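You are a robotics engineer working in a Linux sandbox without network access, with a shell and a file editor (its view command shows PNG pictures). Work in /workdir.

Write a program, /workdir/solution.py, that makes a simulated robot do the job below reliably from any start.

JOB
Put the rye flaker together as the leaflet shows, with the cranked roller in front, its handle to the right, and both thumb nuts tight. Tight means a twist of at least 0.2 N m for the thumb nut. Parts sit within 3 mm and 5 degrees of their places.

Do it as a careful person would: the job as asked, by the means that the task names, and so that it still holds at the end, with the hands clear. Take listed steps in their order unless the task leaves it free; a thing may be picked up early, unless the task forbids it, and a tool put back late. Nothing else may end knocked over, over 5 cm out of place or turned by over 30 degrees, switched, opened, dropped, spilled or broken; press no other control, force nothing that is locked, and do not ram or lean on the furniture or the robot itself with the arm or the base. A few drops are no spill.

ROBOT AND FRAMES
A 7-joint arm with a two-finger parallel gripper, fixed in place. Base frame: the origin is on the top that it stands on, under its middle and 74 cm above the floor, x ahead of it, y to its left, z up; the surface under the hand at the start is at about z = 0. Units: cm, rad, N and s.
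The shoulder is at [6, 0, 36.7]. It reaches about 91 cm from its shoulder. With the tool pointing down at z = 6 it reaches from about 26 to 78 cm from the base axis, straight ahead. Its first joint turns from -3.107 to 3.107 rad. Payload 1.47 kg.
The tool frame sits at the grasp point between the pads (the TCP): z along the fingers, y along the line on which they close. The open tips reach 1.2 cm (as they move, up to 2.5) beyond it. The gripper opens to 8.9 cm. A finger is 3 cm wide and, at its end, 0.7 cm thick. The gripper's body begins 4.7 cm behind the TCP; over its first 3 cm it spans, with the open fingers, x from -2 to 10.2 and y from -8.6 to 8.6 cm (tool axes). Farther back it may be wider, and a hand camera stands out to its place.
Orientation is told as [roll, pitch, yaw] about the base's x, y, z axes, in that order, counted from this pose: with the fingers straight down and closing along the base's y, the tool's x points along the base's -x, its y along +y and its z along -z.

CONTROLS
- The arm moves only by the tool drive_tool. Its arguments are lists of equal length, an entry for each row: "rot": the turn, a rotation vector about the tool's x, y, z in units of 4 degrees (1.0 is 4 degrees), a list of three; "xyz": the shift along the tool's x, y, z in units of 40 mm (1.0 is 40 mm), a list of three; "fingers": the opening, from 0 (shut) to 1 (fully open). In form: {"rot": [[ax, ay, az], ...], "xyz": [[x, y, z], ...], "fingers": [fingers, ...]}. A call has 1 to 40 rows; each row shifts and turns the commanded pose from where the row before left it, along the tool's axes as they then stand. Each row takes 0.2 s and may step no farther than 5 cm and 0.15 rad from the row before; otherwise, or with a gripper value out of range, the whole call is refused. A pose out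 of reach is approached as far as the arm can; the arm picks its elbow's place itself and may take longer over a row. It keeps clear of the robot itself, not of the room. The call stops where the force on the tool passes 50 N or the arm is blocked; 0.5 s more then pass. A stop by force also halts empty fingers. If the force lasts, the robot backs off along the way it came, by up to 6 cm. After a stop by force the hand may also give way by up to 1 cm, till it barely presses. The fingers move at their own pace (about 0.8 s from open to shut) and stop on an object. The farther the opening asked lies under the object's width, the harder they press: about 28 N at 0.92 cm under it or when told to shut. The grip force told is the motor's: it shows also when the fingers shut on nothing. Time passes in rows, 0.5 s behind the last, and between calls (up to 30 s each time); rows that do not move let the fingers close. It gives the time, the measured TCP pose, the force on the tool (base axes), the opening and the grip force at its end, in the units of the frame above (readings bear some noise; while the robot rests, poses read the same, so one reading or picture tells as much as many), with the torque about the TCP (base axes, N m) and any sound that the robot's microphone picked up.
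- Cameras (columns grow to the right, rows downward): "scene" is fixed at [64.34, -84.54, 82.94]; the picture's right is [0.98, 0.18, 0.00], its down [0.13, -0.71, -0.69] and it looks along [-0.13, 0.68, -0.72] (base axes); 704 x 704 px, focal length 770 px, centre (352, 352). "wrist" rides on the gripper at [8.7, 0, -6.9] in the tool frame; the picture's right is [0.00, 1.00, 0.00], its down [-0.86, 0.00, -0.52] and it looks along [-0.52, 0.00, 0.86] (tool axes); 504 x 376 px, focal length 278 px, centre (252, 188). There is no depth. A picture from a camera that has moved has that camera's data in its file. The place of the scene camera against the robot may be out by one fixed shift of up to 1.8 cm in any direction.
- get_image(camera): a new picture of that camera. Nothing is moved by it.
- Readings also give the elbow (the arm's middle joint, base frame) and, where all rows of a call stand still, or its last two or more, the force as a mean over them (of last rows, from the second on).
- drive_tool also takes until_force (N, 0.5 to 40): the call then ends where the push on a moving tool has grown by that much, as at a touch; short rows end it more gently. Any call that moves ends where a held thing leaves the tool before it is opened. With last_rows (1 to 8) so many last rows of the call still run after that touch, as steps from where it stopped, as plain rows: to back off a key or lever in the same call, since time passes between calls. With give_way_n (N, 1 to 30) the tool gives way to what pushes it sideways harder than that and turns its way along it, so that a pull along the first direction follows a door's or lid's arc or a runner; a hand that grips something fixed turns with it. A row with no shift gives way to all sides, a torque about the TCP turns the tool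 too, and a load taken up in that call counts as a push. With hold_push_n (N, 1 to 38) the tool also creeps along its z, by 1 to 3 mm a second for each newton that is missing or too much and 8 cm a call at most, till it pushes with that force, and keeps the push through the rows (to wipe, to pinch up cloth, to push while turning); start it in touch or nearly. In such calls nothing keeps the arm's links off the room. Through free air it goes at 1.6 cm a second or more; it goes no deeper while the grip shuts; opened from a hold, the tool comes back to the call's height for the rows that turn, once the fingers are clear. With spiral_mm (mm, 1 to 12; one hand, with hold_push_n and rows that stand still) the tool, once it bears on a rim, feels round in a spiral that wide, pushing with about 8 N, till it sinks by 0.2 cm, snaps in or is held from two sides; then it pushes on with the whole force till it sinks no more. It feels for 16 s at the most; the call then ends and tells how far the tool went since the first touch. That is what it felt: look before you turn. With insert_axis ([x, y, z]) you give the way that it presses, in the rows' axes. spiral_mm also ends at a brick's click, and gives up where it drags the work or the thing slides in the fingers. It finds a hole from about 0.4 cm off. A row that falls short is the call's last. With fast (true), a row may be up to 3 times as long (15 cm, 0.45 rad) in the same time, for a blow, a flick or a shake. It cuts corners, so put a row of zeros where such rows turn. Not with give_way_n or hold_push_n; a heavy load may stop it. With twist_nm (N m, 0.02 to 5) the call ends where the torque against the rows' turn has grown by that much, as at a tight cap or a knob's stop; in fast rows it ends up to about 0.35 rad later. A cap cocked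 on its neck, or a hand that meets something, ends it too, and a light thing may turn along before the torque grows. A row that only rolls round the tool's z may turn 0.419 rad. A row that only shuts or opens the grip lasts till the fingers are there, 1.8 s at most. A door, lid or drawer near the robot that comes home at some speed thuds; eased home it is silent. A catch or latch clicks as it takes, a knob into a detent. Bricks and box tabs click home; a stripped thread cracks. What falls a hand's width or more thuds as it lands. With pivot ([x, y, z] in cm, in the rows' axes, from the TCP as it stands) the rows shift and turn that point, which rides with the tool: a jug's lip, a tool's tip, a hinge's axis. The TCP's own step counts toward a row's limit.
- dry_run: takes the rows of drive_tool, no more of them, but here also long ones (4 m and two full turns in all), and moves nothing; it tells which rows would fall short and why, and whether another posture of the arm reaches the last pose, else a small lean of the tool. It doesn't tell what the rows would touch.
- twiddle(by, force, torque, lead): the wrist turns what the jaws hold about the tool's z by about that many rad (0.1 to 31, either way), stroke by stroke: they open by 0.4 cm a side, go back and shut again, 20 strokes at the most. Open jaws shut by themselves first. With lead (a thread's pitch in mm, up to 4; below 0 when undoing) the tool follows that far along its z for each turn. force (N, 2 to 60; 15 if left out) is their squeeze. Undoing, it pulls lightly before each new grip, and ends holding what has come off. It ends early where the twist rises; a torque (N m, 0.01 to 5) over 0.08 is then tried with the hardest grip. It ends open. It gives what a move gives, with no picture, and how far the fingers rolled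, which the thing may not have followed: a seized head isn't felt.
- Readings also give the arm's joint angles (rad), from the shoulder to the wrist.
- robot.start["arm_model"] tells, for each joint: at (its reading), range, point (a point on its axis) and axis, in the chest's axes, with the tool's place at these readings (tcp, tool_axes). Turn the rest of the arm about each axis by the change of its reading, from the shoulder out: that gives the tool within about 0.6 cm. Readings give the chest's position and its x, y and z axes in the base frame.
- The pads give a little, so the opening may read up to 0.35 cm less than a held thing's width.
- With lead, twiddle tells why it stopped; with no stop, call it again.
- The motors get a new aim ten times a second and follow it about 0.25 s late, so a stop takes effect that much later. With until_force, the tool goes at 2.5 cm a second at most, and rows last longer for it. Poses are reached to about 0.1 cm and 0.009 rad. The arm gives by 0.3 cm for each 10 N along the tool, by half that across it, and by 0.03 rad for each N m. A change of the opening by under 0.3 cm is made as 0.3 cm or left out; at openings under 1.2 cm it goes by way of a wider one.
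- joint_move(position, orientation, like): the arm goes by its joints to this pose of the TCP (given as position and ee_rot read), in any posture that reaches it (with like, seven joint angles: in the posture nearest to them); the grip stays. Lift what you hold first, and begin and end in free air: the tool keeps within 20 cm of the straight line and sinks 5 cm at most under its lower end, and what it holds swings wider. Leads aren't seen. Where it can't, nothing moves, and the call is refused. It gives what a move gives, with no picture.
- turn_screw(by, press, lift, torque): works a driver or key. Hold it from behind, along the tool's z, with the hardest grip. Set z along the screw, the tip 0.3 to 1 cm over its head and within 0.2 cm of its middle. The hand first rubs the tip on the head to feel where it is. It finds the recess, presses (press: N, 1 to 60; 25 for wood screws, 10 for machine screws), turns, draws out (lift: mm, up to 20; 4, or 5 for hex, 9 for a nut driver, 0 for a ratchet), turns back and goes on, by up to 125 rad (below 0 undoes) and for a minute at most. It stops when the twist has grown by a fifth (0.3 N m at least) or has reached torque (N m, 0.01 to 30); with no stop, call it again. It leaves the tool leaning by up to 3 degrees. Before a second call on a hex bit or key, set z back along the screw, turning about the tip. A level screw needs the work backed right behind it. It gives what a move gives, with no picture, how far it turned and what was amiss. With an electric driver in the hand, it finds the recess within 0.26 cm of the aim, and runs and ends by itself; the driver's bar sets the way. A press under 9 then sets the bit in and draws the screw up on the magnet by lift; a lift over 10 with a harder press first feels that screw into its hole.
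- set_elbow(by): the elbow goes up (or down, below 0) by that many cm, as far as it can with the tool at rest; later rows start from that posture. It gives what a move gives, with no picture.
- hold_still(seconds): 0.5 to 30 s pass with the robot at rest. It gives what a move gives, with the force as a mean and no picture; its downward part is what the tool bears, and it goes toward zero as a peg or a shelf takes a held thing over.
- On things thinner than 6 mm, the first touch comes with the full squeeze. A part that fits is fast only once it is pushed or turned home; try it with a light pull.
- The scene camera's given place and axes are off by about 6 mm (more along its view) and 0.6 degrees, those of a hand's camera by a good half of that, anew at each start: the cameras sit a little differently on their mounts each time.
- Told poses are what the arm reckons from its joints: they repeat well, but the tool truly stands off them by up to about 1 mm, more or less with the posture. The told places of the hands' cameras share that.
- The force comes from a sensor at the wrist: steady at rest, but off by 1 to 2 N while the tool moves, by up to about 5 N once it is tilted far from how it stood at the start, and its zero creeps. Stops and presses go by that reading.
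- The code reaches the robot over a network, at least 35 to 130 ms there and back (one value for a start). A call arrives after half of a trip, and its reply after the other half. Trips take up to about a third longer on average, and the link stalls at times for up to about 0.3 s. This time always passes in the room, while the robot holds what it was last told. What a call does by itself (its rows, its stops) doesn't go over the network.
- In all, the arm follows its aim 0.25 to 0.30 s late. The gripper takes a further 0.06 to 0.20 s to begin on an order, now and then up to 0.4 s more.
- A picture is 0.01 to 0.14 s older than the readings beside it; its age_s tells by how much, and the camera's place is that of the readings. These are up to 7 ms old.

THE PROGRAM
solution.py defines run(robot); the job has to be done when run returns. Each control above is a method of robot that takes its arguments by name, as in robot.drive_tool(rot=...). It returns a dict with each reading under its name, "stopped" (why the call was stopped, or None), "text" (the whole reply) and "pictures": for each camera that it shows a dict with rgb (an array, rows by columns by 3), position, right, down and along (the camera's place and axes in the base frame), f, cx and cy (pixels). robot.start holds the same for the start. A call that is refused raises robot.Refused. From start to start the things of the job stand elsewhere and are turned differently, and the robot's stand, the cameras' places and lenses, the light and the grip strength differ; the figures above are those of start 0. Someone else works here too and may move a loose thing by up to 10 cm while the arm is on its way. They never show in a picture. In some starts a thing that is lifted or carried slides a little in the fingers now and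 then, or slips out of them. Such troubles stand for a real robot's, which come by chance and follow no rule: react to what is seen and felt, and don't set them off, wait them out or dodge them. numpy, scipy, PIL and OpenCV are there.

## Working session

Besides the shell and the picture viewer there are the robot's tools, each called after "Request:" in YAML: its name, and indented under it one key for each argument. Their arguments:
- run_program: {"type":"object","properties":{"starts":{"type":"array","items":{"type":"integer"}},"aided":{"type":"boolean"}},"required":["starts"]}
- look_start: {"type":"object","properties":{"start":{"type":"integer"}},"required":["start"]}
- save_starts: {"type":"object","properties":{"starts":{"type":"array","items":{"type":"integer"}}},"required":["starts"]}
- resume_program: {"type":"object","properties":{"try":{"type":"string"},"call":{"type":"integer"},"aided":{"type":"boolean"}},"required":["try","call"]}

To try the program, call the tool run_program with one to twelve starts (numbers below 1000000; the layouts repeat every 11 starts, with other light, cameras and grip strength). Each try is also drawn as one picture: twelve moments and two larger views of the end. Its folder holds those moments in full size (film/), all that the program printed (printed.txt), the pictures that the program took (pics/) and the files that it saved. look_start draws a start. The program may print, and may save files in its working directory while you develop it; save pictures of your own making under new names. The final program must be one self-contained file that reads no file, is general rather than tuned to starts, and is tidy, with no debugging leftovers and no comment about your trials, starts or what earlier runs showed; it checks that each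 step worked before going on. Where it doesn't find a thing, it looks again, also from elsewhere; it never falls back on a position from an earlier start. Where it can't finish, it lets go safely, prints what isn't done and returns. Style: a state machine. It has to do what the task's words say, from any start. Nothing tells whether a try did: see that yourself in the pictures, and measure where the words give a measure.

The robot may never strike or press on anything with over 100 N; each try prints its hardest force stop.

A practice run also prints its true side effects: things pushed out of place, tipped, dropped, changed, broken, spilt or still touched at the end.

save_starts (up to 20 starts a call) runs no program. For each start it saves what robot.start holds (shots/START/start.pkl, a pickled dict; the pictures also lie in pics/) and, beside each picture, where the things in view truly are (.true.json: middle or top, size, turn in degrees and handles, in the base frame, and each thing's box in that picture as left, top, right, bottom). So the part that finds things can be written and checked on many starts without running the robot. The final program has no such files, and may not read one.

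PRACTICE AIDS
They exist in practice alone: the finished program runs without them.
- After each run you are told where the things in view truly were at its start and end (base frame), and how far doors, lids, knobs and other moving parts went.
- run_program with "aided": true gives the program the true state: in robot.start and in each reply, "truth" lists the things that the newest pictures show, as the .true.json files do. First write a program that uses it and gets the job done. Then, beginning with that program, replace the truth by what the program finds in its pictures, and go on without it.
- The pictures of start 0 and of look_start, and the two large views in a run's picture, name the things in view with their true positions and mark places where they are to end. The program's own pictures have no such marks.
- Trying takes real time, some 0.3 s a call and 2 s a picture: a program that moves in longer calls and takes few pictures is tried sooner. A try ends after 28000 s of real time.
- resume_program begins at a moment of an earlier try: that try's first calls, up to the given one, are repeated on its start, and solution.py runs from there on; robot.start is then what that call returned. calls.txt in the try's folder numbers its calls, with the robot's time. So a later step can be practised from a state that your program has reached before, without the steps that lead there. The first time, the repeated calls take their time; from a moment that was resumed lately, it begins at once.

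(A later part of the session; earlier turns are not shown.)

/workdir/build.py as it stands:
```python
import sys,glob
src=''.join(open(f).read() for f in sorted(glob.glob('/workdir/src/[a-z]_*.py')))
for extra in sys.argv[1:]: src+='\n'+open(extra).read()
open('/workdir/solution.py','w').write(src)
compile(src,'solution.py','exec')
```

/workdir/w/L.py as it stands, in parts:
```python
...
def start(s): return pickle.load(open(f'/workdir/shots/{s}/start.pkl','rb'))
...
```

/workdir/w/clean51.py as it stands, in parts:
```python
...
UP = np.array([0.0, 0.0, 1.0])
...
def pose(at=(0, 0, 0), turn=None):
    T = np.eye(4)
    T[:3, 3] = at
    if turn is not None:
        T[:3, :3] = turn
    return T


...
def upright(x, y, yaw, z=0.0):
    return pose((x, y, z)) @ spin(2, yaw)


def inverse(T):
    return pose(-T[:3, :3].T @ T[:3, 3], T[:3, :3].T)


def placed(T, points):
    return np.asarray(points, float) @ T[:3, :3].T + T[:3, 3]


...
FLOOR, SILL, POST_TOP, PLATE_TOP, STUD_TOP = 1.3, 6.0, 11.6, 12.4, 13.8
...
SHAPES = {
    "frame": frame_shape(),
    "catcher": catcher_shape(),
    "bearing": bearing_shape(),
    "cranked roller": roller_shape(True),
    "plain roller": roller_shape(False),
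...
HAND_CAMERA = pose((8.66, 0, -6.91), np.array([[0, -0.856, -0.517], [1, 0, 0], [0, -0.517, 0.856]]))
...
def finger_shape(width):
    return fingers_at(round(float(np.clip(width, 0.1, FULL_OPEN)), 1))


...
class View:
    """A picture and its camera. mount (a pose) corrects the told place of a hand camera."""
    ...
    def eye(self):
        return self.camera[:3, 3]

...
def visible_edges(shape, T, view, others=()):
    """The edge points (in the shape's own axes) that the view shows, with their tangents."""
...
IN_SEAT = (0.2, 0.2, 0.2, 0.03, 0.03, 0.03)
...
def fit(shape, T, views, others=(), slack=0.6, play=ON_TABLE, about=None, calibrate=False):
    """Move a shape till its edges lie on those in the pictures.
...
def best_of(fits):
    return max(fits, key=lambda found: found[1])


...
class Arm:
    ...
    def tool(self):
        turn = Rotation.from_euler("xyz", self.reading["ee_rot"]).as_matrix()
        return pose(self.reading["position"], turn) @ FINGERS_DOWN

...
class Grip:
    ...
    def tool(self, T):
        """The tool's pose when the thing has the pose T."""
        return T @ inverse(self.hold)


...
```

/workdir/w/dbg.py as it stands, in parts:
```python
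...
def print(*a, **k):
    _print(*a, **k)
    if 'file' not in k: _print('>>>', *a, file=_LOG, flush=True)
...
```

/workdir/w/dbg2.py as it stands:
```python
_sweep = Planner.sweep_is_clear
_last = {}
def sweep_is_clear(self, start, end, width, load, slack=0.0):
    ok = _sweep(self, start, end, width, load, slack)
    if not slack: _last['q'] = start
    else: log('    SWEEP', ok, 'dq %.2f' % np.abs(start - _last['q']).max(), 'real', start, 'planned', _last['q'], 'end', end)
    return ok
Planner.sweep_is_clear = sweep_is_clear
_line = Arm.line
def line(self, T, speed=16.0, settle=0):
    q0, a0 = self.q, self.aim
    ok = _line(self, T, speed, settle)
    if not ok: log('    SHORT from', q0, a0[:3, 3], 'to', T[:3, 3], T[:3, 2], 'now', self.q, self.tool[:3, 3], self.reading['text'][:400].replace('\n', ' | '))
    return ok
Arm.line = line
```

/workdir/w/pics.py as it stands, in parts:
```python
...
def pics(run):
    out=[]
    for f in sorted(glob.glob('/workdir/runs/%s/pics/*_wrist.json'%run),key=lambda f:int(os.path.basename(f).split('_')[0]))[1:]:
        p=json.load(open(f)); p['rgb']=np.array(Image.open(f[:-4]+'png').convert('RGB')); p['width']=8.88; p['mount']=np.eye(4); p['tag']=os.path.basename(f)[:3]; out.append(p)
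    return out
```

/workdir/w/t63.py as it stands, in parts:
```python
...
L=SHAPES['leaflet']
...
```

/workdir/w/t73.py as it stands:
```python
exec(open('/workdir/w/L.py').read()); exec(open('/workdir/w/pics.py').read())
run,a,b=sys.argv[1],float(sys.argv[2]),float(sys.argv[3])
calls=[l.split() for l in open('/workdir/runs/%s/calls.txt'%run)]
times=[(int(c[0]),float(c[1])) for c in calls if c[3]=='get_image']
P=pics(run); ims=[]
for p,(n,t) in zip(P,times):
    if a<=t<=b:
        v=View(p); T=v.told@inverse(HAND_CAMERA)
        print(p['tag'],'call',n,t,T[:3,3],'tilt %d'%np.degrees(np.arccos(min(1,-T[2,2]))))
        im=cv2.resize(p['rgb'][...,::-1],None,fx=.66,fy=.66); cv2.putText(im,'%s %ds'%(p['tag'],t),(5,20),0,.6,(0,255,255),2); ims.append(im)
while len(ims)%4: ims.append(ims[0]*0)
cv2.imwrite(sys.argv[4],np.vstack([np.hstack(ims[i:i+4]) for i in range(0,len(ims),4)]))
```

Request:
run_program:
  starts: [113,119,120,121,122,123,124,125,126,127,128,129]

```text
start 113: the program ran to its end; ended at 1025 s after 502 calls; force stops 0; side effects: none; picture: runs/051_start113/film.png
truly, at the start (base frame, cm): flaker frame middle [37.1, 32.2, 6.9], turned -106.0 degrees; enamel catcher middle [47.4, 64.5, 1.7], turned -14.0 degrees; bronze bearing middle [43.2, 17.4, 1.5], turned 72.0 degrees; black keeper middle [37.5, 71.9, 1.3], turned -21.0 degrees; green panel middle [24.4, 47.8, 3.3], turned -95.0 degrees; bronze bearing middle [18.6, 34.4, 1.5], turned 12.0 degrees; black keeper middle [18.8, 63.3, 1.3], turned 142.0 degrees; green panel middle [29.9, 47.2, 3.3], turned -95.0 degrees; cranked roller middle [37.9, 1.9, 5.4], turned -96.0 degrees; plain roller middle [45.8, 4.0, 7.8], turned -96.0 degrees; top plate middle [23.5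, 4.8, 1.1], turned -16.0 degrees; copper hopper middle [25.0, -10.9, 3.6], turned -97.0 degrees; thumb nut middle [9.3, 31.0, 0.8], turned 142.0 degrees; thumb nut middle [28.2, 19.5, 0.8], turned 123.0 degrees; roller rest middle [42.0, 4.4, 4.0], turned -96.0 degrees; leaflet middle [60.9, 30.0, 13.3], turned -90.0 degrees
truly, at the end (base frame, cm): flaker frame middle [37.1, 32.2, 6.9], turned -106.0 degrees; enamel catcher middle [38.3, 31.8, 3.1], turned -106.0 degrees; bronze bearing middle [40.5, 35.8, 7.5], turned -106.0 degrees; green panel middle [34.5, 32.9, 8.8], turned -106.0 degrees; black keeper middle [40.6, 35.7, 10.3], turned -106.0 degrees; cranked roller middle [36.4, 29.1, 6.1], turned -106.0 degrees; plain roller middle [41.3, 31.0, 8.5], turned -106.0 degrees; top plate middle [39.3, 31.5, 12.7], turned 74.0 degrees; copper hopper middle [39.3, 31.5, 16.0], turned 74.0 degrees; thumb nut middle [35.7, 37.3, 13.2], turned 14.0 degrees; leaflet middle [60.9, 30.0, 13.3], turned -90.0 degrees; panel holder middle [27.1, 47.5, 1.1], turned -95.0 degrees; roller rest middle [41.9, 4.4, 4.0], turned -97.0 degrees
the flaker is together

start 119: the program ran to its end; ended at 972 s after 464 calls; force stops 0; side effects: none; picture: runs/051_start119/film.png
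truly, at the start (base frame, cm): flaker frame middle [37.5, -21.7, 6.9], turned -51.0 degrees; enamel catcher middle [38.2, 18.5, 1.7], turned -133.0 degrees; bronze bearing middle [29.1, -7.9, 1.5], turned 27.0 degrees; black keeper middle [22.3, 10.6, 1.3], turned 50.0 degrees; green panel middle [48.0, 4.9, 3.3], turned -22.0 degrees; bronze bearing middle [51.6, 22.8, 1.5], turned 13.0 degrees; black keeper middle [41.9, -4.5, 1.3], turned -155.0 degrees; green panel middle [50.1, 10.0, 3.3], turned -22.0 degrees; cranked roller middle [73.1, -21.3, 5.4], turned -57.0 degrees; plain roller middle [77.9, -14.6, 7.8], turned -57.0 degrees; top plate middle [56.5, -43.1, 1.1], turned 131.0 degrees; copper hopper middle [73.1, -47.3, 3.6], turned -15.0 degrees; thumb nut middle [61.7, -33.6, 0.8], turned 161.0 degrees; thumb nut middle [50.0, -26.8, 0.8], turned -28.0 degrees; panel holder middle [49.0, 7.5, 1.1], turned -22.0 degrees
truly, at the end (base frame, cm): flaker frame middle [37.5, -21.7, 6.9], turned -51.0 degrees; enamel catcher middle [38.5, -21.0, 3.1], turned -51.0 degrees; bronze bearing middle [42.1, -23.7, 7.5], turned -51.0 degrees; black keeper middle [42.1, -23.7, 10.3], turned -51.0 degrees; cranked roller middle [39.6, -23.9, 6.1], turned -51.0 degrees; plain roller middle [40.9, -19.0, 8.5], turned 129.0 degrees; top plate middle [39.3, -20.3, 12.7], turned -51.0 degrees; copper hopper middle [39.3, -20.2, 16.0], turned 129.0 degrees; thumb nut middle [46.1, -20.5, 13.2], turned 67.0 degrees; thumb nut middle [32.5, -20.0, 13.2], turned -100.0 degrees; panel holder middle [49.0, 7.5, 1.1], turned -22.0 degrees; roller rest middle [74.6, -16.7, 4.0], turned -57.0 degrees
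the flaker is together

start 120: the program ran to its end; ended at 1028 s after 497 calls; force stops 0; side effects: none; picture: runs/051_start120/film.png
truly, at the start (base frame, cm): flaker frame middle [44.6, 5.8, 6.9], turned -118.0 degrees; enamel catcher middle [77.0, 31.1, 1.7], turned 106.0 degrees; bronze bearing middle [65.3, 32.1, 1.5], turned 138.0 degrees; black keeper middle [53.6, 28.5, 1.3], turned -59.0 degrees; green panel middle [55.0, 18.9, 3.3], turned -133.0 degrees; bronze bearing middle [45.6, 30.4, 1.5], turned 84.0 degrees; black keeper middle [37.9, 41.9, 1.3], turned -6.0 degrees; green panel middle [59.1, 15.1, 3.3], turned -133.0 degrees; cranked roller middle [20.0, -6.4, 5.4], turned -158.0 degrees; plain roller middle [25.6, -12.4, 7.8], turned -158.0 degrees; top plate middle [32.2, 24.2, 1.1], turned 171.0 degrees; thumb nut middle [26.9, 10.3, 0.8], turned -169.0 degrees; panel holder middle [57.1, 17.0, 1.1], turned -133.0 degrees
truly, at the end (base frame, cm): flaker frame middle [44.6, 5.8, 6.9], turned -118.0 degrees; enamel catcher middle [45.7, 5.3, 3.1], turned -118.0 degrees; bronze bearing middle [48.7, 8.6, 7.5], turned -118.0 degrees; black keeper middle [48.6, 8.7, 10.3], turned -118.0 degrees; cranked roller middle [43.4, 3.1, 6.1], turned -118.0 degrees; plain roller middle [48.4, 3.8, 8.5], turned 62.0 degrees; top plate middle [46.6, 4.7, 12.7], turned -118.0 degrees; copper hopper middle [46.6, 4.7, 16.0], turned -118.0 degrees; thumb nut middle [44.2, 11.2, 13.2], turned 112.0 degrees; leaflet middle [60.7, -11.2, 13.3], turned -135.0 degrees; panel holder middle [57.1, 17.0, 1.1], turned -133.0 degrees; roller rest middle [24.2, -8.8, 4.0], turned -158.0 degrees
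trouble: the bearing is no longer before the fingers
the flaker is together

start 121: the program ran to its end; ended at 996 s after 485 calls; force stops 0; side effects: none; picture: runs/051_start121/film.png
truly, at the start (base frame, cm): flaker frame middle [47.2, -15.1, 6.9], turned -49.0 degrees; enamel catcher middle [20.9, -5.9, 1.7], turned -131.0 degrees; bronze bearing middle [38.3, -6.5, 1.5], turned 151.0 degrees; black keeper middle [36.5, 22.7, 1.3], turned -60.0 degrees; green panel middle [43.8, 0.8, 3.3], turned -43.0 degrees; bronze bearing middle [55.8, 4.8, 1.5], turned 35.0 degrees; black keeper middle [46.9, 12.9, 1.3], turned -124.0 degrees; green panel middle [47.6, 4.9, 3.3], turned -43.0 degrees; cranked roller middle [70.9, -22.4, 5.4], turned -43.0 degrees; plain roller middle [74.0, -14.8, 7.8], turned -43.0 degrees; top plate middle [61.9, -38.9, 1.1], turned 44.0 degrees; copper hopper middle [76.5, -44.4, 3.6], turned -41.0 degrees; thumb nut middle [50.2, -29.2, 0.8], turned -90.0 degrees; thumb nut middle [60.1, -24.7, 0.8], turned -52.0 degrees
truly, at the end (base frame, cm): flaker frame middle [47.2, -15.1, 6.9], turned -49.0 degrees; enamel catcher middle [48.2, -14.3, 3.1], turned -49.0 degrees; bronze bearing middle [51.8, -16.9, 7.5], turned -49.0 degrees; black keeper middle [51.8, -16.9, 10.3], turned 131.0 degrees; green panel middle [45.2, -16.9, 8.8], turned 131.0 degrees; cranked roller middle [49.4, -17.2, 6.1], turned -49.0 degrees; plain roller middle [50.5, -12.3, 8.5], turned -49.0 degrees; top plate middle [48.9, -13.6, 12.7], turned -48.0 degrees; copper hopper middle [48.9, -13.6, 16.0], turned 132.0 degrees; thumb nut middle [42.1, -13.6, 13.2], turned -156.0 degrees; thumb nut middle [55.7, -13.6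, 13.2], turned -137.0 degrees; panel holder middle [45.7, 2.9, 1.1], turned -43.0 degrees; roller rest middle [71.3, -17.6, 4.0], turned -43.0 degrees; leaflet middle [71.3, 7.7, 13.3], turned -45.0 degrees
the flaker is together

start 122: the program ran to its end; ended at 1026 s after 498 calls; force stops 0; side effects: none; picture: runs/051_start122/film.png
truly, at the start (base frame, cm): flaker frame middle [46.4, -15.0, 6.9], turned 87.0 degrees; enamel catcher middle [81.6, -23.9, 1.7], turned 49.0 degrees; bronze bearing middle [64.4, -5.8, 1.5], turned -8.0 degrees; black keeper middle [52.9, -37.6, 1.3], turned -85.0 degrees; green panel middle [59.4, -25.5, 3.3], turned -180.0 degrees; bronze bearing middle [74.1, -7.5, 1.5], turned 2.0 degrees; black keeper middle [49.6, -1.4, 1.3], turned 121.0 degrees; green panel middle [59.5, -31.0, 3.3], turned -180.0 degrees; cranked roller middle [19.8, -27.6, 5.4], turned 173.0 degrees; plain roller middle [21.8, -35.6, 7.8], turned 173.0 degrees; top plate middle [23.7, -5.8, 1.1], turned -55.0 degrees; copper hopper middle [1.8, -25.0, 3.6], turned -24.0 degrees; thumb nut middle [40.6, -31.0, 0.8], turned 97.0 degrees; thumb nut middle [31.0, -17.6, 0.8], turned -21.0 degrees; roller rest middle [22.3, -31.8, 4.0], turned 173.0 degrees; leaflet middle [42.1, -51.2, 13.3], turned 180.0 degrees
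truly, at the end (base frame, cm): flaker frame middle [46.4, -15.0, 6.9], turned 87.0 degrees; enamel catcher middle [45.2, -14.9, 3.1], turned 87.0 degrees; black keeper middle [44.4, -10.5, 10.3], turned -93.0 degrees; green panel middle [49.1, -15.1, 8.8], turned 87.0 degrees; bronze bearing middle [44.4, -10.5, 7.5], turned 87.0 degrees; cranked roller middle [46.4, -11.9, 6.1], turned 87.0 degrees; plain roller middle [42.1, -14.8, 8.5], turned 87.0 degrees; top plate middle [44.2, -14.9, 12.7], turned -93.0 degrees; copper hopper middle [44.2, -14.9, 16.0], turned -93.0 degrees; thumb nut middle [49.0, -19.7, 13.2], turned 145.0 degrees; thumb nut middle [39.3, -10.1, 13.2], turned 64.0 degrees; panel holder middle [59.5, -28.2, 1.1], turned -180.0 degrees; roller rest middle [22.3, -31.7, 4.0], turned 172.0 degrees; leaflet middle [42.1, -51.2, 13.3], turned 180.0 degrees
the flaker is together

start 123: the program ran to its end; ended at 924 s after 447 calls; force stops 0; side effects: none; picture: runs/051_start123/film.png
truly, at the start (base frame, cm): flaker frame middle [57.7, -0.8, 6.9], turned 152.0 degrees; enamel catcher middle [45.9, 11.7, 1.7], turned 145.0 degrees; bronze bearing middle [34.3, 25.3, 1.5], turned 140.0 degrees; black keeper middle [57.1, 34.6, 1.3], turned -134.0 degrees; green panel middle [68.3, 13.8, 3.3], turned -133.0 degrees; bronze bearing middle [48.1, 26.9, 1.5], turned -97.0 degrees; black keeper middle [56.7, 47.6, 1.3], turned 97.0 degrees; green panel middle [72.4, 10.1, 3.3], turned -133.0 degrees; cranked roller middle [37.9, -17.0, 5.4], turned -116.0 degrees; plain roller middle [46.1, -17.7, 7.8], turned -116.0 degrees; top plate middle [23.5, -1.3, 1.1], turned -20.0 degrees; copper hopper middle [24.2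, -29.1, 3.6], turned -66.0 degrees; thumb nut middle [31.8, 7.7, 0.8], turned -101.0 degrees; thumb nut middle [38.2, -3.6, 0.8], turned -164.0 degrees; panel holder middle [70.4, 11.9, 1.1], turned -133.0 degrees
truly, at the end (base frame, cm): flaker frame middle [57.7, -0.8, 6.9], turned 152.0 degrees; enamel catcher middle [57.1, -1.8, 3.1], turned 152.0 degrees; bronze bearing middle [52.7, -0.7, 7.5], turned 152.0 degrees; green panel middle [58.9, 1.7, 8.8], turned -28.0 degrees; black keeper middle [52.8, -0.7, 10.3], turned 152.0 degrees; cranked roller middle [54.9, 0.5, 6.1], turned 152.0 degrees; plain roller middle [55.7, -4.5, 8.5], turned -28.0 degrees; top plate middle [56.6, -2.8, 12.7], turned -28.0 degrees; copper hopper middle [56.6, -2.8, 16.0], turned -28.0 degrees; thumb nut middle [50.3, -5.1, 13.2], turned 27.0 degrees; thumb nut middle [63.0, -0.4, 13.2], turned -23.0 degrees; leaflet middle [68.8, -17.9, 13.3], turned -135.0 degrees; panel holder middle [70.4, 11.9, 1.1], turned -133.0 degrees; roller rest middle [42.5, -15.9, 4.0], turned -116.0 degrees
the flaker is together

start 124: the program ran to its end; ended at 1186 s after 612 calls; force stops 0; side effects: none; picture: runs/051_start124/film.png
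truly, at the start (base frame, cm): flaker frame middle [37.1, 32.2, 6.9], turned -106.0 degrees; enamel catcher middle [47.4, 64.5, 1.7], turned -14.0 degrees; bronze bearing middle [43.2, 17.4, 1.5], turned 72.0 degrees; black keeper middle [37.5, 71.9, 1.3], turned -21.0 degrees; green panel middle [24.4, 47.8, 3.3], turned -95.0 degrees; bronze bearing middle [18.6, 34.4, 1.5], turned 12.0 degrees; black keeper middle [18.8, 63.3, 1.3], turned 142.0 degrees; green panel middle [29.9, 47.2, 3.3], turned -95.0 degrees; cranked roller middle [37.9, 1.9, 5.4], turned -96.0 degrees; plain roller middle [45.8, 4.0, 7.8], turned -96.0 degrees; top plate middle [23.5, 4.8, 1.1], turned -16.0 degrees; copper hopper middle [25.0, -10.9, 3.6], turned -97.0 degrees; thumb nut middle [9.3, 31.0, 0.8], turned 142.0 degrees; thumb nut middle [28.2, 19.5, 0.8], turned 123.0 degrees; panel holder middle [27.2, 47.5, 1.1], turned -95.0 degrees
truly, at the end (base frame, cm): flaker frame middle [37.2, 32.2, 6.9], turned -106.0 degrees; enamel catcher middle [38.0, 32.0, 3.1], turned -107.0 degrees; bronze bearing middle [40.6, 35.8, 7.5], turned -106.0 degrees; green panel middle [34.6, 32.9, 8.8], turned -107.0 degrees; black keeper middle [40.6, 35.7, 10.3], turned -106.0 degrees; cranked roller middle [36.5, 29.3, 6.1], turned -107.0 degrees; plain roller middle [41.3, 31.0, 8.5], turned 74.0 degrees; top plate middle [39.3, 31.5, 12.7], turned 73.0 degrees; copper hopper middle [39.3, 31.5, 16.0], turned 73.0 degrees; thumb nut middle [35.7, 37.3, 13.2], turned 35.0 degrees; leaflet middle [60.9, 30.0, 13.3], turned -90.0 degrees; panel holder middle [27.2, 47.5, 1.1], turned -95.0 degrees; roller rest middle [42.0, 4.4, 4.0], turned -96.0 degrees
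trouble: the keeper has left the fingers
trouble: the nut has left the fingers
trouble: the arm would not swing there
trouble: the arm would not swing there
the flaker is together

start 125: the program ran to its end; ended at 1007 s after 487 calls; force stops 0; side effects: none; picture: runs/051_start125/film.png
truly, at the start (base frame, cm): flaker frame middle [55.2, 2.5, 6.9], turned 49.0 degrees; enamel catcher middle [80.1, 26.3, 1.7], turned -92.0 degrees; bronze bearing middle [47.7, 30.2, 1.5], turned -154.0 degrees; black keeper middle [41.8, 25.4, 1.3], turned -161.0 degrees; green panel middle [68.9, 12.7, 3.3], turned -153.0 degrees; bronze bearing middle [58.4, 24.3, 1.5], turned 76.0 degrees; black keeper middle [73.6, 39.8, 1.3], turned -129.0 degrees; green panel middle [71.4, 7.8, 3.3], turned -153.0 degrees; cranked roller middle [39.2, -15.2, 5.4], turned -135.0 degrees; plain roller middle [46.7, -18.5, 7.8], turned -135.0 degrees; top plate middle [25.4, 10.9, 1.1], turned 124.0 degrees; copper hopper middle [20.7, -17.5, 3.6], turned -134.0 degrees; thumb nut middle [43.4, 12.1, 0.8], turned -109.0 degrees; thumb nut middle [40.4, 8.1, 0.8], turned 162.0 degrees
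truly, at the end (base frame, cm): flaker frame middle [55.2, 2.5, 6.9], turned 49.0 degrees; enamel catcher middle [54.4, 3.3, 3.1], turned 49.0 degrees; bronze bearing middle [56.5, 7.4, 7.5], turned 49.0 degrees; black keeper middle [56.5, 7.3, 10.3], turned -131.0 degrees; green panel middle [49.9, 7.4, 8.8], turned -131.0 degrees; cranked roller middle [57.1, 5.0, 6.1], turned 49.0 degrees; plain roller middle [52.0, 5.4, 8.5], turned -131.0 degrees; top plate middle [53.6, 4.0, 12.7], turned 49.0 degrees; copper hopper middle [53.6, 4.0, 16.0], turned -131.0 degrees; thumb nut middle [52.7, 10.8, 13.2], turned -84.0 degrees; panel holder middle [70.1, 10.2, 1.1], turned -153.0 degrees; leaflet middle [71.1, -14.3, 13.3], turned -133.0 degrees; roller rest middle [44.0, -15.7, 4.0], turned -135.0 degrees
the flaker is together

start 126: the program ran to its end; ended at 1021 s after 510 calls; force stops 0; side effects: none; picture: runs/051_start126/film.png
truly, at the start (base frame, cm): flaker frame middle [34.9, -40.6, 6.9], turned 97.0 degrees; enamel catcher middle [65.9, -51.8, 1.7], turned 65.0 degrees; bronze bearing middle [66.7, -22.0, 1.5], turned -123.0 degrees; black keeper middle [59.9, -27.8, 1.3], turned 90.0 degrees; green panel middle [52.7, -35.9, 3.3], turned -179.0 degrees; bronze bearing middle [72.9, -31.6, 1.5], turned -6.0 degrees; black keeper middle [42.4, -9.3, 1.3], turned 65.0 degrees; green panel middle [52.9, -41.4, 3.3], turned -179.0 degrees; cranked roller middle [10.5, -37.2, 5.4], turned 179.0 degrees; plain roller middle [13.4, -44.9, 7.8], turned 179.0 degrees; top plate middle [9.7, -23.8, 1.1], turned -105.0 degrees; copper hopper middle [0.0, -46.0, 3.6], turned -81.0 degrees; thumb nut middle [29.6, -26.9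, 0.8], turned -2.0 degrees; thumb nut middle [34.5, -28.7, 0.8], turned 173.0 degrees; roller rest middle [13.4, -41.0, 4.0], turned 179.0 degrees; leaflet middle [34.4, -60.2, 13.3], turned -178.0 degrees
truly, at the end (base frame, cm): flaker frame middle [34.9, -40.6, 6.9], turned 97.0 degrees; enamel catcher middle [33.7, -40.7, 3.1], turned 96.0 degrees; black keeper middle [32.1, -36.4, 10.3], turned 97.0 degrees; green panel middle [37.6, -40.2, 8.8], turned -83.0 degrees; bronze bearing middle [32.2, -36.4, 7.5], turned -83.0 degrees; cranked roller middle [34.4, -37.5, 6.1], turned 96.0 degrees; plain roller middle [30.6, -41.1, 8.5], turned 97.0 degrees; top plate middle [32.6, -40.8, 12.7], turned -83.0 degrees; copper hopper middle [32.7, -40.8, 16.0], turned -84.0 degrees; thumb nut middle [27.0, -36.9, 13.2], turned 92.0 degrees; thumb nut middle [38.2, -44.7, 13.2], turned -107.0 degrees; leaflet middle [34.4, -60.2, 13.3], turned -178.0 degrees; panel holder middle [52.8, -38.6, 1.1], turned -179.0 degrees; roller rest middle [13.4, -41.0, 4.0], turned 179.0 degrees
the flaker is together

start 127: the program ran to its end; ended at 967 s after 480 calls; force stops 0; side effects: none; picture: runs/051_start127/film.png
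truly, at the start (base frame, cm): flaker frame middle [38.0, -32.8, 6.9], turned -175.0 degrees; enamel catcher middle [70.1, -37.6, 1.7], turned 58.0 degrees; bronze bearing middle [33.1, -16.2, 1.5], turned -1.0 degrees; black keeper middle [32.0, -7.0, 1.3], turned 139.0 degrees; green panel middle [52.5, -32.6, 3.3], turned 180.0 degrees; bronze bearing middle [72.4, -25.7, 1.5], turned -123.0 degrees; black keeper middle [33.2, -47.5, 1.3], turned 114.0 degrees; green panel middle [52.5, -38.1, 3.3], turned 180.0 degrees; cranked roller middle [10.2, -35.6, 5.4], turned -170.0 degrees; plain roller middle [14.5, -42.7, 7.8], turned -170.0 degrees; top plate middle [14.1, -19.4, 1.1], turned 33.0 degrees; copper hopper middle [-3.8, -35.6, 3.6], turned -178.0 degrees; thumb nut middle [28.1, -19.0, 0.8], turned 79.0 degrees; thumb nut middle [24.8, -31.6, 0.8], turned -77.0 degrees; roller rest middle [13.8, -38.9, 4.0], turned -170.0 degrees
truly, at the end (base frame, cm): flaker frame middle [38.0, -32.8, 6.9], turned -175.0 degrees; enamel catcher middle [38.0, -34.0, 3.1], turned -175.0 degrees; bronze bearing middle [42.5, -34.7, 7.5], turned -175.0 degrees; green panel middle [37.8, -30.1, 8.8], turned 5.0 degrees; black keeper middle [42.6, -34.7, 10.3], turned -174.0 degrees; cranked roller middle [34.9, -33.3, 6.1], turned -174.0 degrees; plain roller middle [38.4, -37.1, 8.5], turned -175.0 degrees; top plate middle [38.2, -35.1, 12.7], turned -175.0 degrees; copper hopper middle [38.2, -35.1, 16.0], turned 6.0 degrees; thumb nut middle [42.2, -29.6, 13.2], turned 107.0 degrees; panel holder middle [52.5, -35.2, 1.1], turned -179.0 degrees; leaflet middle [38.7, -61.1, 13.3], turned -180.0 degrees; roller rest middle [13.8, -38.8, 4.0], turned -170.0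 degrees
the flaker is together

start 128: the program ran to its end; ended at 1267 s after 635 calls; force stops 0; side effects: none; picture: runs/051_start128/film.png
truly, at the start (base frame, cm): flaker frame middle [54.6, -29.5, 6.9], turned 178.0 degrees; enamel catcher middle [76.0, -28.8, 1.7], turned 100.0 degrees; bronze bearing middle [38.6, -35.7, 1.5], turned -168.0 degrees; black keeper middle [46.7, -44.8, 1.3], turned -65.0 degrees; green panel middle [70.9, -36.3, 3.3], turned 176.0 degrees; bronze bearing middle [67.4, -16.8, 1.5], turned -99.0 degrees; black keeper middle [76.4, -10.6, 1.3], turned -117.0 degrees; green panel middle [70.6, -41.8, 3.3], turned 176.0 degrees; cranked roller middle [23.6, -37.5, 5.4], turned -180.0 degrees; plain roller middle [26.7, -45.2, 7.8], turned -180.0 degrees; top plate middle [25.6, -25.7, 1.1], turned -74.0 degrees; copper hopper middle [5.7, -41.8, 3.6], turned -66.0 degrees; thumb nut middle [45.8, -15.9, 0.8], turned 180.0 degrees; thumb nut middle [44.4, -30.4, 0.8], turned -50.0 degrees; roller rest middle [26.6, -41.3, 4.0], turned -180.0 degrees
truly, at the end (base frame, cm): flaker frame middle [54.6, -29.4, 6.9], turned 178.0 degrees; enamel catcher middle [54.6, -30.7, 3.1], turned 178.0 degrees; black keeper middle [59.0, -31.9, 10.3], turned -2.0 degrees; green panel middle [54.7, -26.7, 8.8], turned 178.0 degrees; bronze bearing middle [59.0, -31.8, 7.5], turned -2.0 degrees; cranked roller middle [51.7, -29.6, 6.1], turned 178.0 degrees; plain roller middle [54.5, -33.8, 8.5], turned -2.0 degrees; top plate middle [54.6, -31.7, 12.7], turned -2.0 degrees; copper hopper middle [54.6, -31.7, 16.0], turned -1.0 degrees; thumb nut middle [59.2, -26.7, 13.2], turned 121.0 degrees; panel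 holder middle [70.7, -39.1, 1.1], turned 177.0 degrees; leaflet middle [50.3, -59.5, 13.3], turned 179.0 degrees; roller rest middle [27.1, -41.1, 4.0], turned -177.0 degrees
trouble: the cranked roller has left the fingers
trouble: the hopper has left the fingers
the flaker is together

start 129: the program ran to its end; ended at 1104 s after 532 calls; force stops 0; side effects: none; picture: runs/051_start129/film.png
truly, at the start (base frame, cm): flaker frame middle [42.3, -33.3, 6.9], turned -165.0 degrees; enamel catcher middle [75.0, -45.5, 1.7], turned 161.0 degrees; bronze bearing middle [50.7, -12.0, 1.5], turned -128.0 degrees; black keeper middle [67.0, -30.2, 1.3], turned 125.0 degrees; green panel middle [60.4, -37.7, 3.3], turned -169.0 degrees; bronze bearing middle [61.6, -22.8, 1.5], turned -59.0 degrees; black keeper middle [56.0, -1.6, 1.3], turned 78.0 degrees; green panel middle [61.4, -43.1, 3.3], turned -169.0 degrees; cranked roller middle [15.2, -36.7, 5.4], turned -164.0 degrees; plain roller middle [20.2, -43.3, 7.8], turned -164.0 degrees; top plate middle [16.4, -17.3, 1.1], turned -108.0 degrees; copper hopper middle [-2.3, -36.4, 3.6], turned -50.0 degrees; thumb nut middle [24.5, -28.5, 0.8], turned 173.0 degrees; thumb nut middle [30.0, -37.9, 0.8], turned -158.0 degrees
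truly, at the end (base frame, cm): flaker frame middle [42.3, -33.3, 6.9], turned -165.0 degrees; enamel catcher middle [42.6, -34.5, 3.1], turned -165.0 degrees; bronze bearing middle [47.1, -34.4, 7.5], turned 15.0 degrees; black keeper middle [47.1, -34.4, 10.3], turned -165.0 degrees; cranked roller middle [39.4, -34.4, 6.1], turned -165.0 degrees; plain roller middle [43.4, -37.5, 8.5], turned 15.0 degrees; top plate middle [42.8, -35.6, 12.7], turned 15.0 degrees; copper hopper middle [42.8, -35.5, 16.0], turned 15.0 degrees; thumb nut middle [45.9, -29.4, 13.2], turned 17.0 degrees; leaflet middle [37.6, -59.3, 13.3], turned 178.0 degrees; panel holder middle [60.9, -40.3, 1.1], turned -168.0 degrees; roller rest middle [19.2, -39.6, 4.0], turned -164.0 degrees
trouble: the catcher has left the fingers
trouble: the keeper has left the fingers
the flaker is together
```

```bash
cd /workdir; cat w/pics.py; cat > w/t91.py <<'E'
exec(open('/workdir/w/L.py').read()); exec(open('/workdir/w/pics.py').read())
run=sys.argv[1]; x,y,yaw=map(float,sys.argv[2].split(','))
calls=[l.split() for l in open('/workdir/runs/%s/calls.txt'%run)]
times=[(int(c[0]),float(c[1])) for c in calls if c[3]=='get_image']
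P=pics(run); F=upright(x,y,np.radians(yaw))@pose((0,2.25,0)); S=SHAPES['frame']; mount=np.eye(4)
V=[View(p,mount) for p in P]
for v in V: v.tool=v.told@inverse(HAND_CAMERA); v.blockers=[(finger_shape(8.88),v.tool)]
aim=lambda v: np.linalg.norm(placed(v.told,(0,-2.2,22))-F[:3,3]-7*UP)
cal=[v for v in V[:25] if aim(v)<2][:4]
for slack in (2,1.5,1,.6,.3): F,sc=fit(S,F,cal,slack=slack,calibrate=True)
print(len(cal),sc,mount[:3,3],F[:3,3])
for v,p,(n,t) in zip(V,P,times):
    if t<200 or np.linalg.norm((v.tool[:3,3]-F[:3,3])[:2])>22: continue
    v.blockers=[(finger_shape(w),v.tool) for w in (0.4,2.5,4.5,6.5,8.8)]
    G,fs=fit(S,F,[v],(),.35)
    seat=G@pose((0,0,FLOOR)); n_e=len(visible_edges(SHAPES['catcher'],seat,v,[(S,G)])[0])
    if n_e<150 or fs<.4: continue
    fits=[fit(SHAPES['catcher'],seat@pose((0,-o,0)),[v],[(S,G)],.3,IN_SEAT) for o in (0,.3,.6,1.2)]
    T,s=best_of(fits)
    print(p['tag'],'call',n,t,'frame %.2f'%fs,(inverse(F)@G)[:2,3],'catcher %.2f'%s,n_e,(inverse(seat)@T)[:3,3])
E
python3 w/t91.py 051_start124 37.1,32.2,-106 | cut -c1-130
```

```text
from PIL import Image
def pics(run):
    out=[]
    for f in sorted(glob.glob('/workdir/runs/%s/pics/*_wrist.json'%run),key=lambda f:int(os.path.basename(f).split('_')[0]))[1:]:
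        p=json.load(open(f)); p['rgb']=np.array(Image.open(f[:-4]+'png').convert('RGB')); p['width']=8.88; p['mount']=np.eye(4); p['tag']=os.path.basename(f)[:3]; out.append(p)
    return out
4 0.8329843739447244 [-0.05  0.27 -0.12] [39.24 31.51 -0.  ]
126 call 105 209.8 frame 0.70 [0.01 0.01] catcher 0.67 269 [ 0.04 -0.04  0.08]
128 call 107 212.5 frame 0.66 [ 0.01 -0.02] catcher 0.67 231 [ 0.06 -0.07  0.01]
135 call 113 222.8 frame 0.69 [0.03 0.01] catcher 0.69 234 [ 0.04 -0.07  0.02]
155 call 131 252.2 frame 0.60 [0.   0.03] catcher 0.65 269 [ 0.01 -0.01  0.01]
157 call 133 254.7 frame 0.62 [-0.08  0.03] catcher 0.67 229 [ 0.01 -0.08 -0.09]
169 call 144 269.8 frame 0.65 [-0.02  0.02] catcher 0.71 231 [-0.   -0.07 -0.1 ]
187 call 161 290.2 frame 0.61 [0.   0.02] catcher 0.57 218 [ 0.04 -0.05  0.07]
196 call 169 302.4 frame 0.63 [0.01 0.  ] catcher 0.47 209 [ 0.02 -0.07  0.14]
214 call 186 325.2 frame 0.60 [-0.   -0.02] catcher 0.63 281 [ 0.03 -0.02  0.14]
217 call 188 329.5 frame 0.54 [-0.02 -0.01] catcher 0.54 253 [ 0.05 -1.18  0.13]
223 call 194 338.1 frame 0.57 [ 0.01 -0.04] catcher 0.56 270 [0.03 0.01 0.12]
241 call 211 363.0 frame 0.54 [0.02 0.01] catcher 0.43 269 [ 0.07 -0.06  0.08]
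243 call 213 365.1 frame 0.55 [-0.    0.02] catcher 0.45 231 [ 0.04 -0.08  0.03]
252 call 221 375.6 frame 0.59 [ 0.03 -0.02] catcher 0.47 269 [ 0.06 -0.07  0.02]
326 call 291 476.1 frame 0.51 [-0.02  0.05] catcher 0.47 269 [-0.03  0.    0.13]
328 call 293 478.3 frame 0.54 [-0.01  0.02] catcher 0.40 213 [-0.03 -0.05 -0.03]
335 call 299 486.5 frame 0.52 [-0.01 -0.01] catcher 0.49 269 [-0.02  0.01  0.02]
352 call 316 506.4 frame 0.57 [0.02 0.01] catcher 0.38 243 [0.03 0.02 0.15]
355 call 318 508.4 frame 0.55 [-0.01  0.  ] catcher 0.31 227 [ 0.03 -0.03  0.23]
361 call 324 518.1 frame 0.55 [0.02 0.01] catcher 0.34 231 [-0.01 -0.01  0.14]
379 call 341 539.2 frame 0.56 [0.03 0.01] catcher 0.26 248 [0.02 0.02 0.04]
381 call 343 541.2 frame 0.56 [0.01 0.02] catcher 0.27 238 [-0.09 -0.05  0.08]
387 call 349 551.0 frame 0.56 [0.01 0.01] catcher 0.31 237 [-0.07 -0.01  0.14]
468 call 425 784.4 frame 0.65 [-0.04  0.03] catcher 0.44 161 [-0.11 -0.39 -0.03]
486 call 443 810.0 frame 0.43 [-0.09  0.06] catcher 0.04 151 [ 0.02 -1.03 -0.05]
493 call 449 818.8 frame 0.49 [-0.02  0.08] catcher 0.33 230 [-0.08 -0.36 -0.02]
```

```bash
cd /workdir && python3 w/t73.py 051_start124 640 825 w/a.png | cut -c1-70; awk '$2>600 && $2<830' runs/051_start124/calls.txt | grep -v "get_image" | awk '{printf "%s:%s:%s ",$1,$2,substr($4,1,1)}'
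```

```text
468 call 425 784.4 [35.53 37.37 22.3 ] tilt 0
472 call 429 791.5 [28.12 19.51  9.81] tilt 0
475 call 432 793.8 [28.19 19.52  6.85] tilt 0
479 call 436 798.5 [28.21 19.54  2.75] tilt 0
486 call 443 810.0 [31.37 22.29 26.3 ] tilt 5
489 call 446 813.5 [30.91 16.13 26.32] tilt 5
493 call 449 818.8 [25.22 22.61 26.3 ] tilt 5
496 call 452 825.0 [31.86 23.77 21.47] tilt 6
386:600.7:d 387:602.3:d 388:604.5:j 389:605.5:d 390:606.7:d 392:608.4:d 394:610.1:d 395:611.9:d 396:672.0:t 397:732.5:t 398:733.2:d 399:740.0:d 400:740.8:d 401:742.0:d 402:743.0:d 403:748.0:d 404:749.6:d 405:750.4:d 406:755.4:d 407:756.2:d 408:757.4:d 409:758.4:d 410:764.0:d 411:765.6:d 412:766.8:d 413:767.6:d 414:773.0:d 415:773.8:d 416:775.0:d 417:775.9:d 418:777.2:d 419:778.2:d 420:779.4:d 421:780.2:d 422:781.6:d 423:782.4:d 424:784.4:d 426:786.6:d 427:790.1:j 428:791.5:d 430:792.6:d 431:793.8:d 433:796.2:d 434:797.4:d 435:798.4:d 437:799.8:d 438:801.5:d 439:802.7:d 440:806.3:d 441:807.7:d 442:810.0:j 444:810.8:d 445:813.5:j 447:814.4:d 448:818.8:j 450:821.1:d 451:825.0:j 453:825.8:d 454:828.9:j 
```

View /workdir/w/a.png

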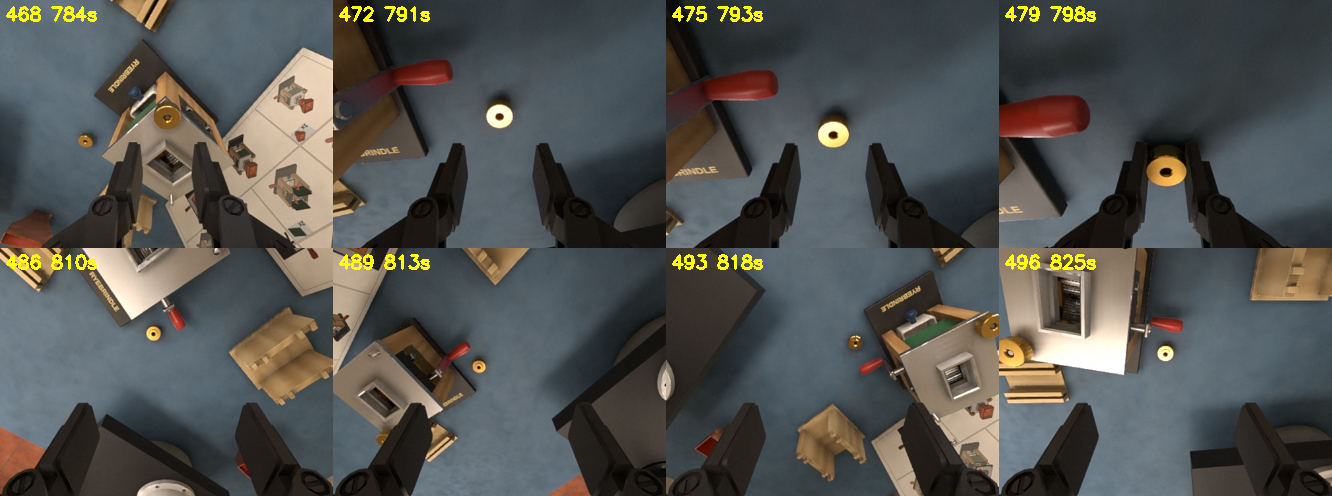

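```bash
cd /workdir && python3 build.py w/dbg.py w/dbg2.py
```

```text
(no output)
```

Request:
run_program:
  starts: [124]
  aided: true

```text
start 124: the program ran to its end; ended at 998 s after 488 calls; force stops 0; side effects: none; picture: runs/052_start124/film.png
truly, at the start (base frame, cm): flaker frame middle [37.1, 32.2, 6.9], turned -106.0 degrees; enamel catcher middle [47.4, 64.5, 1.7], turned -14.0 degrees; bronze bearing middle [43.2, 17.4, 1.5], turned 72.0 degrees; black keeper middle [37.5, 71.9, 1.3], turned -21.0 degrees; green panel middle [24.4, 47.8, 3.3], turned -95.0 degrees; bronze bearing middle [18.6, 34.4, 1.5], turned 12.0 degrees; black keeper middle [18.8, 63.3, 1.3], turned 142.0 degrees; green panel middle [29.9, 47.2, 3.3], turned -95.0 degrees; cranked roller middle [37.9, 1.9, 5.4], turned -96.0 degrees; plain roller middle [45.8, 4.0, 7.8], turned -96.0 degrees; top plate middle [23.5, 4.8, 1.1], turned -16.0 degrees; copper hopper middle [25.0, -10.9, 3.6], turned -97.0 degrees; thumb nut middle [9.3, 31.0, 0.8], turned 142.0 degrees; thumb nut middle [28.2, 19.5, 0.8], turned 123.0 degrees; panel holder middle [27.2, 47.5, 1.1], turned -95.0 degrees
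truly, at the end (base frame, cm): flaker frame middle [37.1, 32.2, 6.9], turned -106.0 degrees; enamel catcher middle [38.3, 31.8, 3.1], turned -106.0 degrees; bronze bearing middle [40.5, 35.8, 7.5], turned -106.0 degrees; green panel middle [34.5, 32.9, 8.8], turned -106.0 degrees; black keeper middle [40.6, 35.8, 10.3], turned -106.0 degrees; cranked roller middle [36.5, 29.1, 6.1], turned -106.0 degrees; plain roller middle [41.3, 31.0, 8.5], turned -106.0 degrees; top plate middle [39.3, 31.5, 12.7], turned 74.0 degrees; copper hopper middle [39.2, 31.6, 16.0], turned 74.0 degrees; thumb nut middle [35.7, 37.3, 13.2], turned 64.0 degrees; leaflet middle [60.9, 30.0, 13.3], turned -90.0 degrees; panel holder middle [27.1, 47.5, 1.1], turned -95.0 degrees; roller rest middle [42.0, 4.4, 4.0], turned -97.0 degrees
trouble: the nut has left the fingers
the flaker is together
```

```bash
cd /workdir && cat > solution.py <<'E'
def run(robot):
    print(robot.start["text"][:700])
    r = robot.get_image(camera="scene")
    for t in r["truth"]:
        if t["name"] in ("flaker frame", "enamel catcher"):
            print(t["name"], t["centre"], t["yaw"], t["tilt"])
E
awk '$2>550 && $2<613' runs/051_start124/calls.txt | awk '{printf "%s:%s:%s ",$1,$2,substr($4,1,1)}'
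```

```text
348:550.9:d 349:551.0:g 350:553.5:d 351:555.7:j 352:556.9:d 353:556.9:g 354:558.1:d 355:559.3:d 356:559.4:g 357:561.8:d 358:563.0:d 359:564.0:d 360:564.1:g 361:565.4:d 362:567.3:d 363:569.3:j 364:570.5:d 365:571.7:d 366:571.7:g 367:574.9:d 368:575.0:g 369:578.1:d 370:580.6:d 371:581.8:d 372:582.6:d 373:584.6:d 374:584.7:g 375:587.2:d 376:591.3:j 377:592.3:d 378:592.4:g 379:593.3:d 380:594.7:d 381:594.8:g 382:597.0:d 383:598.4:d 384:599.4:d 385:599.4:g 386:600.7:d 387:602.3:d 388:604.5:j 389:605.5:d 390:606.7:d 391:606.7:g 392:608.4:d 393:608.4:g 394:610.1:d 395:611.9:d 
```

Request:
resume_program:
  try: "051_start124"
  call: 395
  aided: true

```text
start 124: the program ran to its end; ended at 612 s after 1 calls; force stops 0; side effects: gk flaker nut0 is still touched; picture: runs/053_start124/film.png
truly, at the start (base frame, cm): flaker frame middle [37.1, 32.2, 6.9], turned -106.0 degrees; enamel catcher middle [47.4, 64.5, 1.7], turned -14.0 degrees; bronze bearing middle [43.2, 17.4, 1.5], turned 72.0 degrees; black keeper middle [37.5, 71.9, 1.3], turned -21.0 degrees; green panel middle [24.4, 47.8, 3.3], turned -95.0 degrees; bronze bearing middle [18.6, 34.4, 1.5], turned 12.0 degrees; black keeper middle [18.8, 63.3, 1.3], turned 142.0 degrees; green panel middle [29.9, 47.2, 3.3], turned -95.0 degrees; cranked roller middle [37.9, 1.9, 5.4], turned -96.0 degrees; plain roller middle [45.8, 4.0, 7.8], turned -96.0 degrees; top plate middle [23.5, 4.8, 1.1], turned -16.0 degrees; copper hopper middle [25.0, -10.9, 3.6], turned -97.0 degrees; thumb nut middle [9.3, 31.0, 0.8], turned 142.0 degrees; thumb nut middle [28.2, 19.5, 0.8], turned 123.0 degrees; panel holder middle [27.2, 47.5, 1.1], turned -95.0 degrees
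truly, at the end (base frame, cm): flaker frame middle [37.1, 32.2, 6.9], turned -106.0 degrees; enamel catcher middle [38.3, 31.8, 3.1], turned -106.0 degrees; bronze bearing middle [40.6, 35.8, 7.5], turned -106.0 degrees; green panel middle [34.5, 32.9, 8.8], turned -106.0 degrees; black keeper middle [40.6, 35.8, 10.3], turned -106.0 degrees; cranked roller middle [36.6, 29.2, 6.1], turned -106.0 degrees; plain roller middle [41.3, 31.0, 8.5], turned 74.0 degrees; top plate middle [39.4, 31.6, 12.7], turned 74.0 degrees; copper hopper middle [25.0, -10.9, 3.6], turned -97.0 degrees; thumb nut middle [35.7, 37.3, 13.8], turned 46.0 degrees; thumb nut middle [28.2, 19.5, 0.8], turned 123.0 degrees; panel holder middle [27.2, 47.5, 1.1], turned -95.0 degrees; leaflet middle [60.9, 30.0, 13.3], turned -90.0 degrees; roller rest middle [42.0, 4.4, 4.0], turned -96.0 degrees
time: 611.9
position: [35.67, 37.25, 15.9]
ee_rot: [0.0, 0.005, 1.811]
ft_force: [0.0, 0.1, 0.4]
ft_torque: [-0.03, -0.01, 0.01]
width: 2.6
grasp_force: 28.1
joint angles: [0.892, 0.286, 0.007, 2.21, -0.009, 0.648, 2.236]
elbow: [14.31, 10.39, 63.3]
joints allow a turn about the tool's z of: [0.873, -5.934]
chest position: [-0.01, 0.0, 36.71]
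chest axes: [[1.0, 0.0, 0.0], [0.0, 1.0, 0.0], [0.0, 0.0, 1.0]]
stopped in row 6: the force on the tool changed by as much as was asked; the commanded pose now lies on the row's line, as far along as the tool got
flaker frame [37.1, 32.2, 6.9] -106.0 0
enamel catcher [38.3, 31.8, 3.1] -106.0 0
```

Request:
resume_program:
  try: "051_start124"
  call: 397
  aided: true

```text
start 124: the program ran to its end; ended at 732 s after 1 calls; force stops 0; side effects: none; picture: runs/054_start124/film.png
truly, at the start (base frame, cm): flaker frame middle [37.1, 32.2, 6.9], turned -106.0 degrees; enamel catcher middle [47.4, 64.5, 1.7], turned -14.0 degrees; bronze bearing middle [43.2, 17.4, 1.5], turned 72.0 degrees; black keeper middle [37.5, 71.9, 1.3], turned -21.0 degrees; green panel middle [24.4, 47.8, 3.3], turned -95.0 degrees; bronze bearing middle [18.6, 34.4, 1.5], turned 12.0 degrees; black keeper middle [18.8, 63.3, 1.3], turned 142.0 degrees; green panel middle [29.9, 47.2, 3.3], turned -95.0 degrees; cranked roller middle [37.9, 1.9, 5.4], turned -96.0 degrees; plain roller middle [45.8, 4.0, 7.8], turned -96.0 degrees; top plate middle [23.5, 4.8, 1.1], turned -16.0 degrees; copper hopper middle [25.0, -10.9, 3.6], turned -97.0 degrees; thumb nut middle [9.3, 31.0, 0.8], turned 142.0 degrees; thumb nut middle [28.2, 19.5, 0.8], turned 123.0 degrees; panel holder middle [27.2, 47.5, 1.1], turned -95.0 degrees
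truly, at the end (base frame, cm): flaker frame middle [37.2, 32.2, 6.9], turned -106.0 degrees; enamel catcher middle [38.0, 32.0, 3.1], turned -107.0 degrees; bronze bearing middle [40.6, 35.8, 7.5], turned -106.0 degrees; green panel middle [34.6, 32.9, 8.8], turned -107.0 degrees; black keeper middle [40.6, 35.7, 10.3], turned -106.0 degrees; green panel middle [44.2, 30.1, 8.8], turned -106.0 degrees; cranked roller middle [36.6, 29.3, 6.1], turned -107.0 degrees; plain roller middle [41.3, 31.0, 8.5], turned 74.0 degrees; top plate middle [39.3, 31.5, 12.7], turned 73.0 degrees; copper hopper middle [25.0, -10.9, 3.6], turned -97.0 degrees; thumb nut middle [35.7, 37.3, 13.3], turned 6.0 degrees; thumb nut middle [28.2, 19.5, 0.8], turned 123.0 degrees; panel holder middle [27.2, 47.5, 1.1], turned -95.0 degrees; leaflet middle [60.9, 30.0, 13.3], turned -90.0 degrees; roller rest middle [42.0, 4.4, 4.0], turned -96.0 degrees
time: 732.5
position: [35.74, 37.32, 15.32]
ee_rot: [0.001, -0.005, 1.277]
ft_force: [-0.1, 0.0, 0.1]
mean force: [-0.05, 0.05, -0.01]
ft_torque: [0.01, -0.02, 0.0]
width: 3.87
grasp_force: 0.0
joint angles: [0.948, 0.3, -0.051, 2.215, 0.031, 0.623, 2.738]
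elbow: [14.2, 10.9, 63.2]
chest position: [-0.01, 0.0, 36.71]
chest axes: [[1.0, 0.0, 0.0], [0.0, 1.0, 0.0], [0.0, 0.0, 1.0]]
fingers rolled: 15.708
strokes: 6
flaker frame [37.2, 32.2, 6.9] -106.0 0
enamel catcher [38.0, 32.0, 3.1] -107.0 0
```

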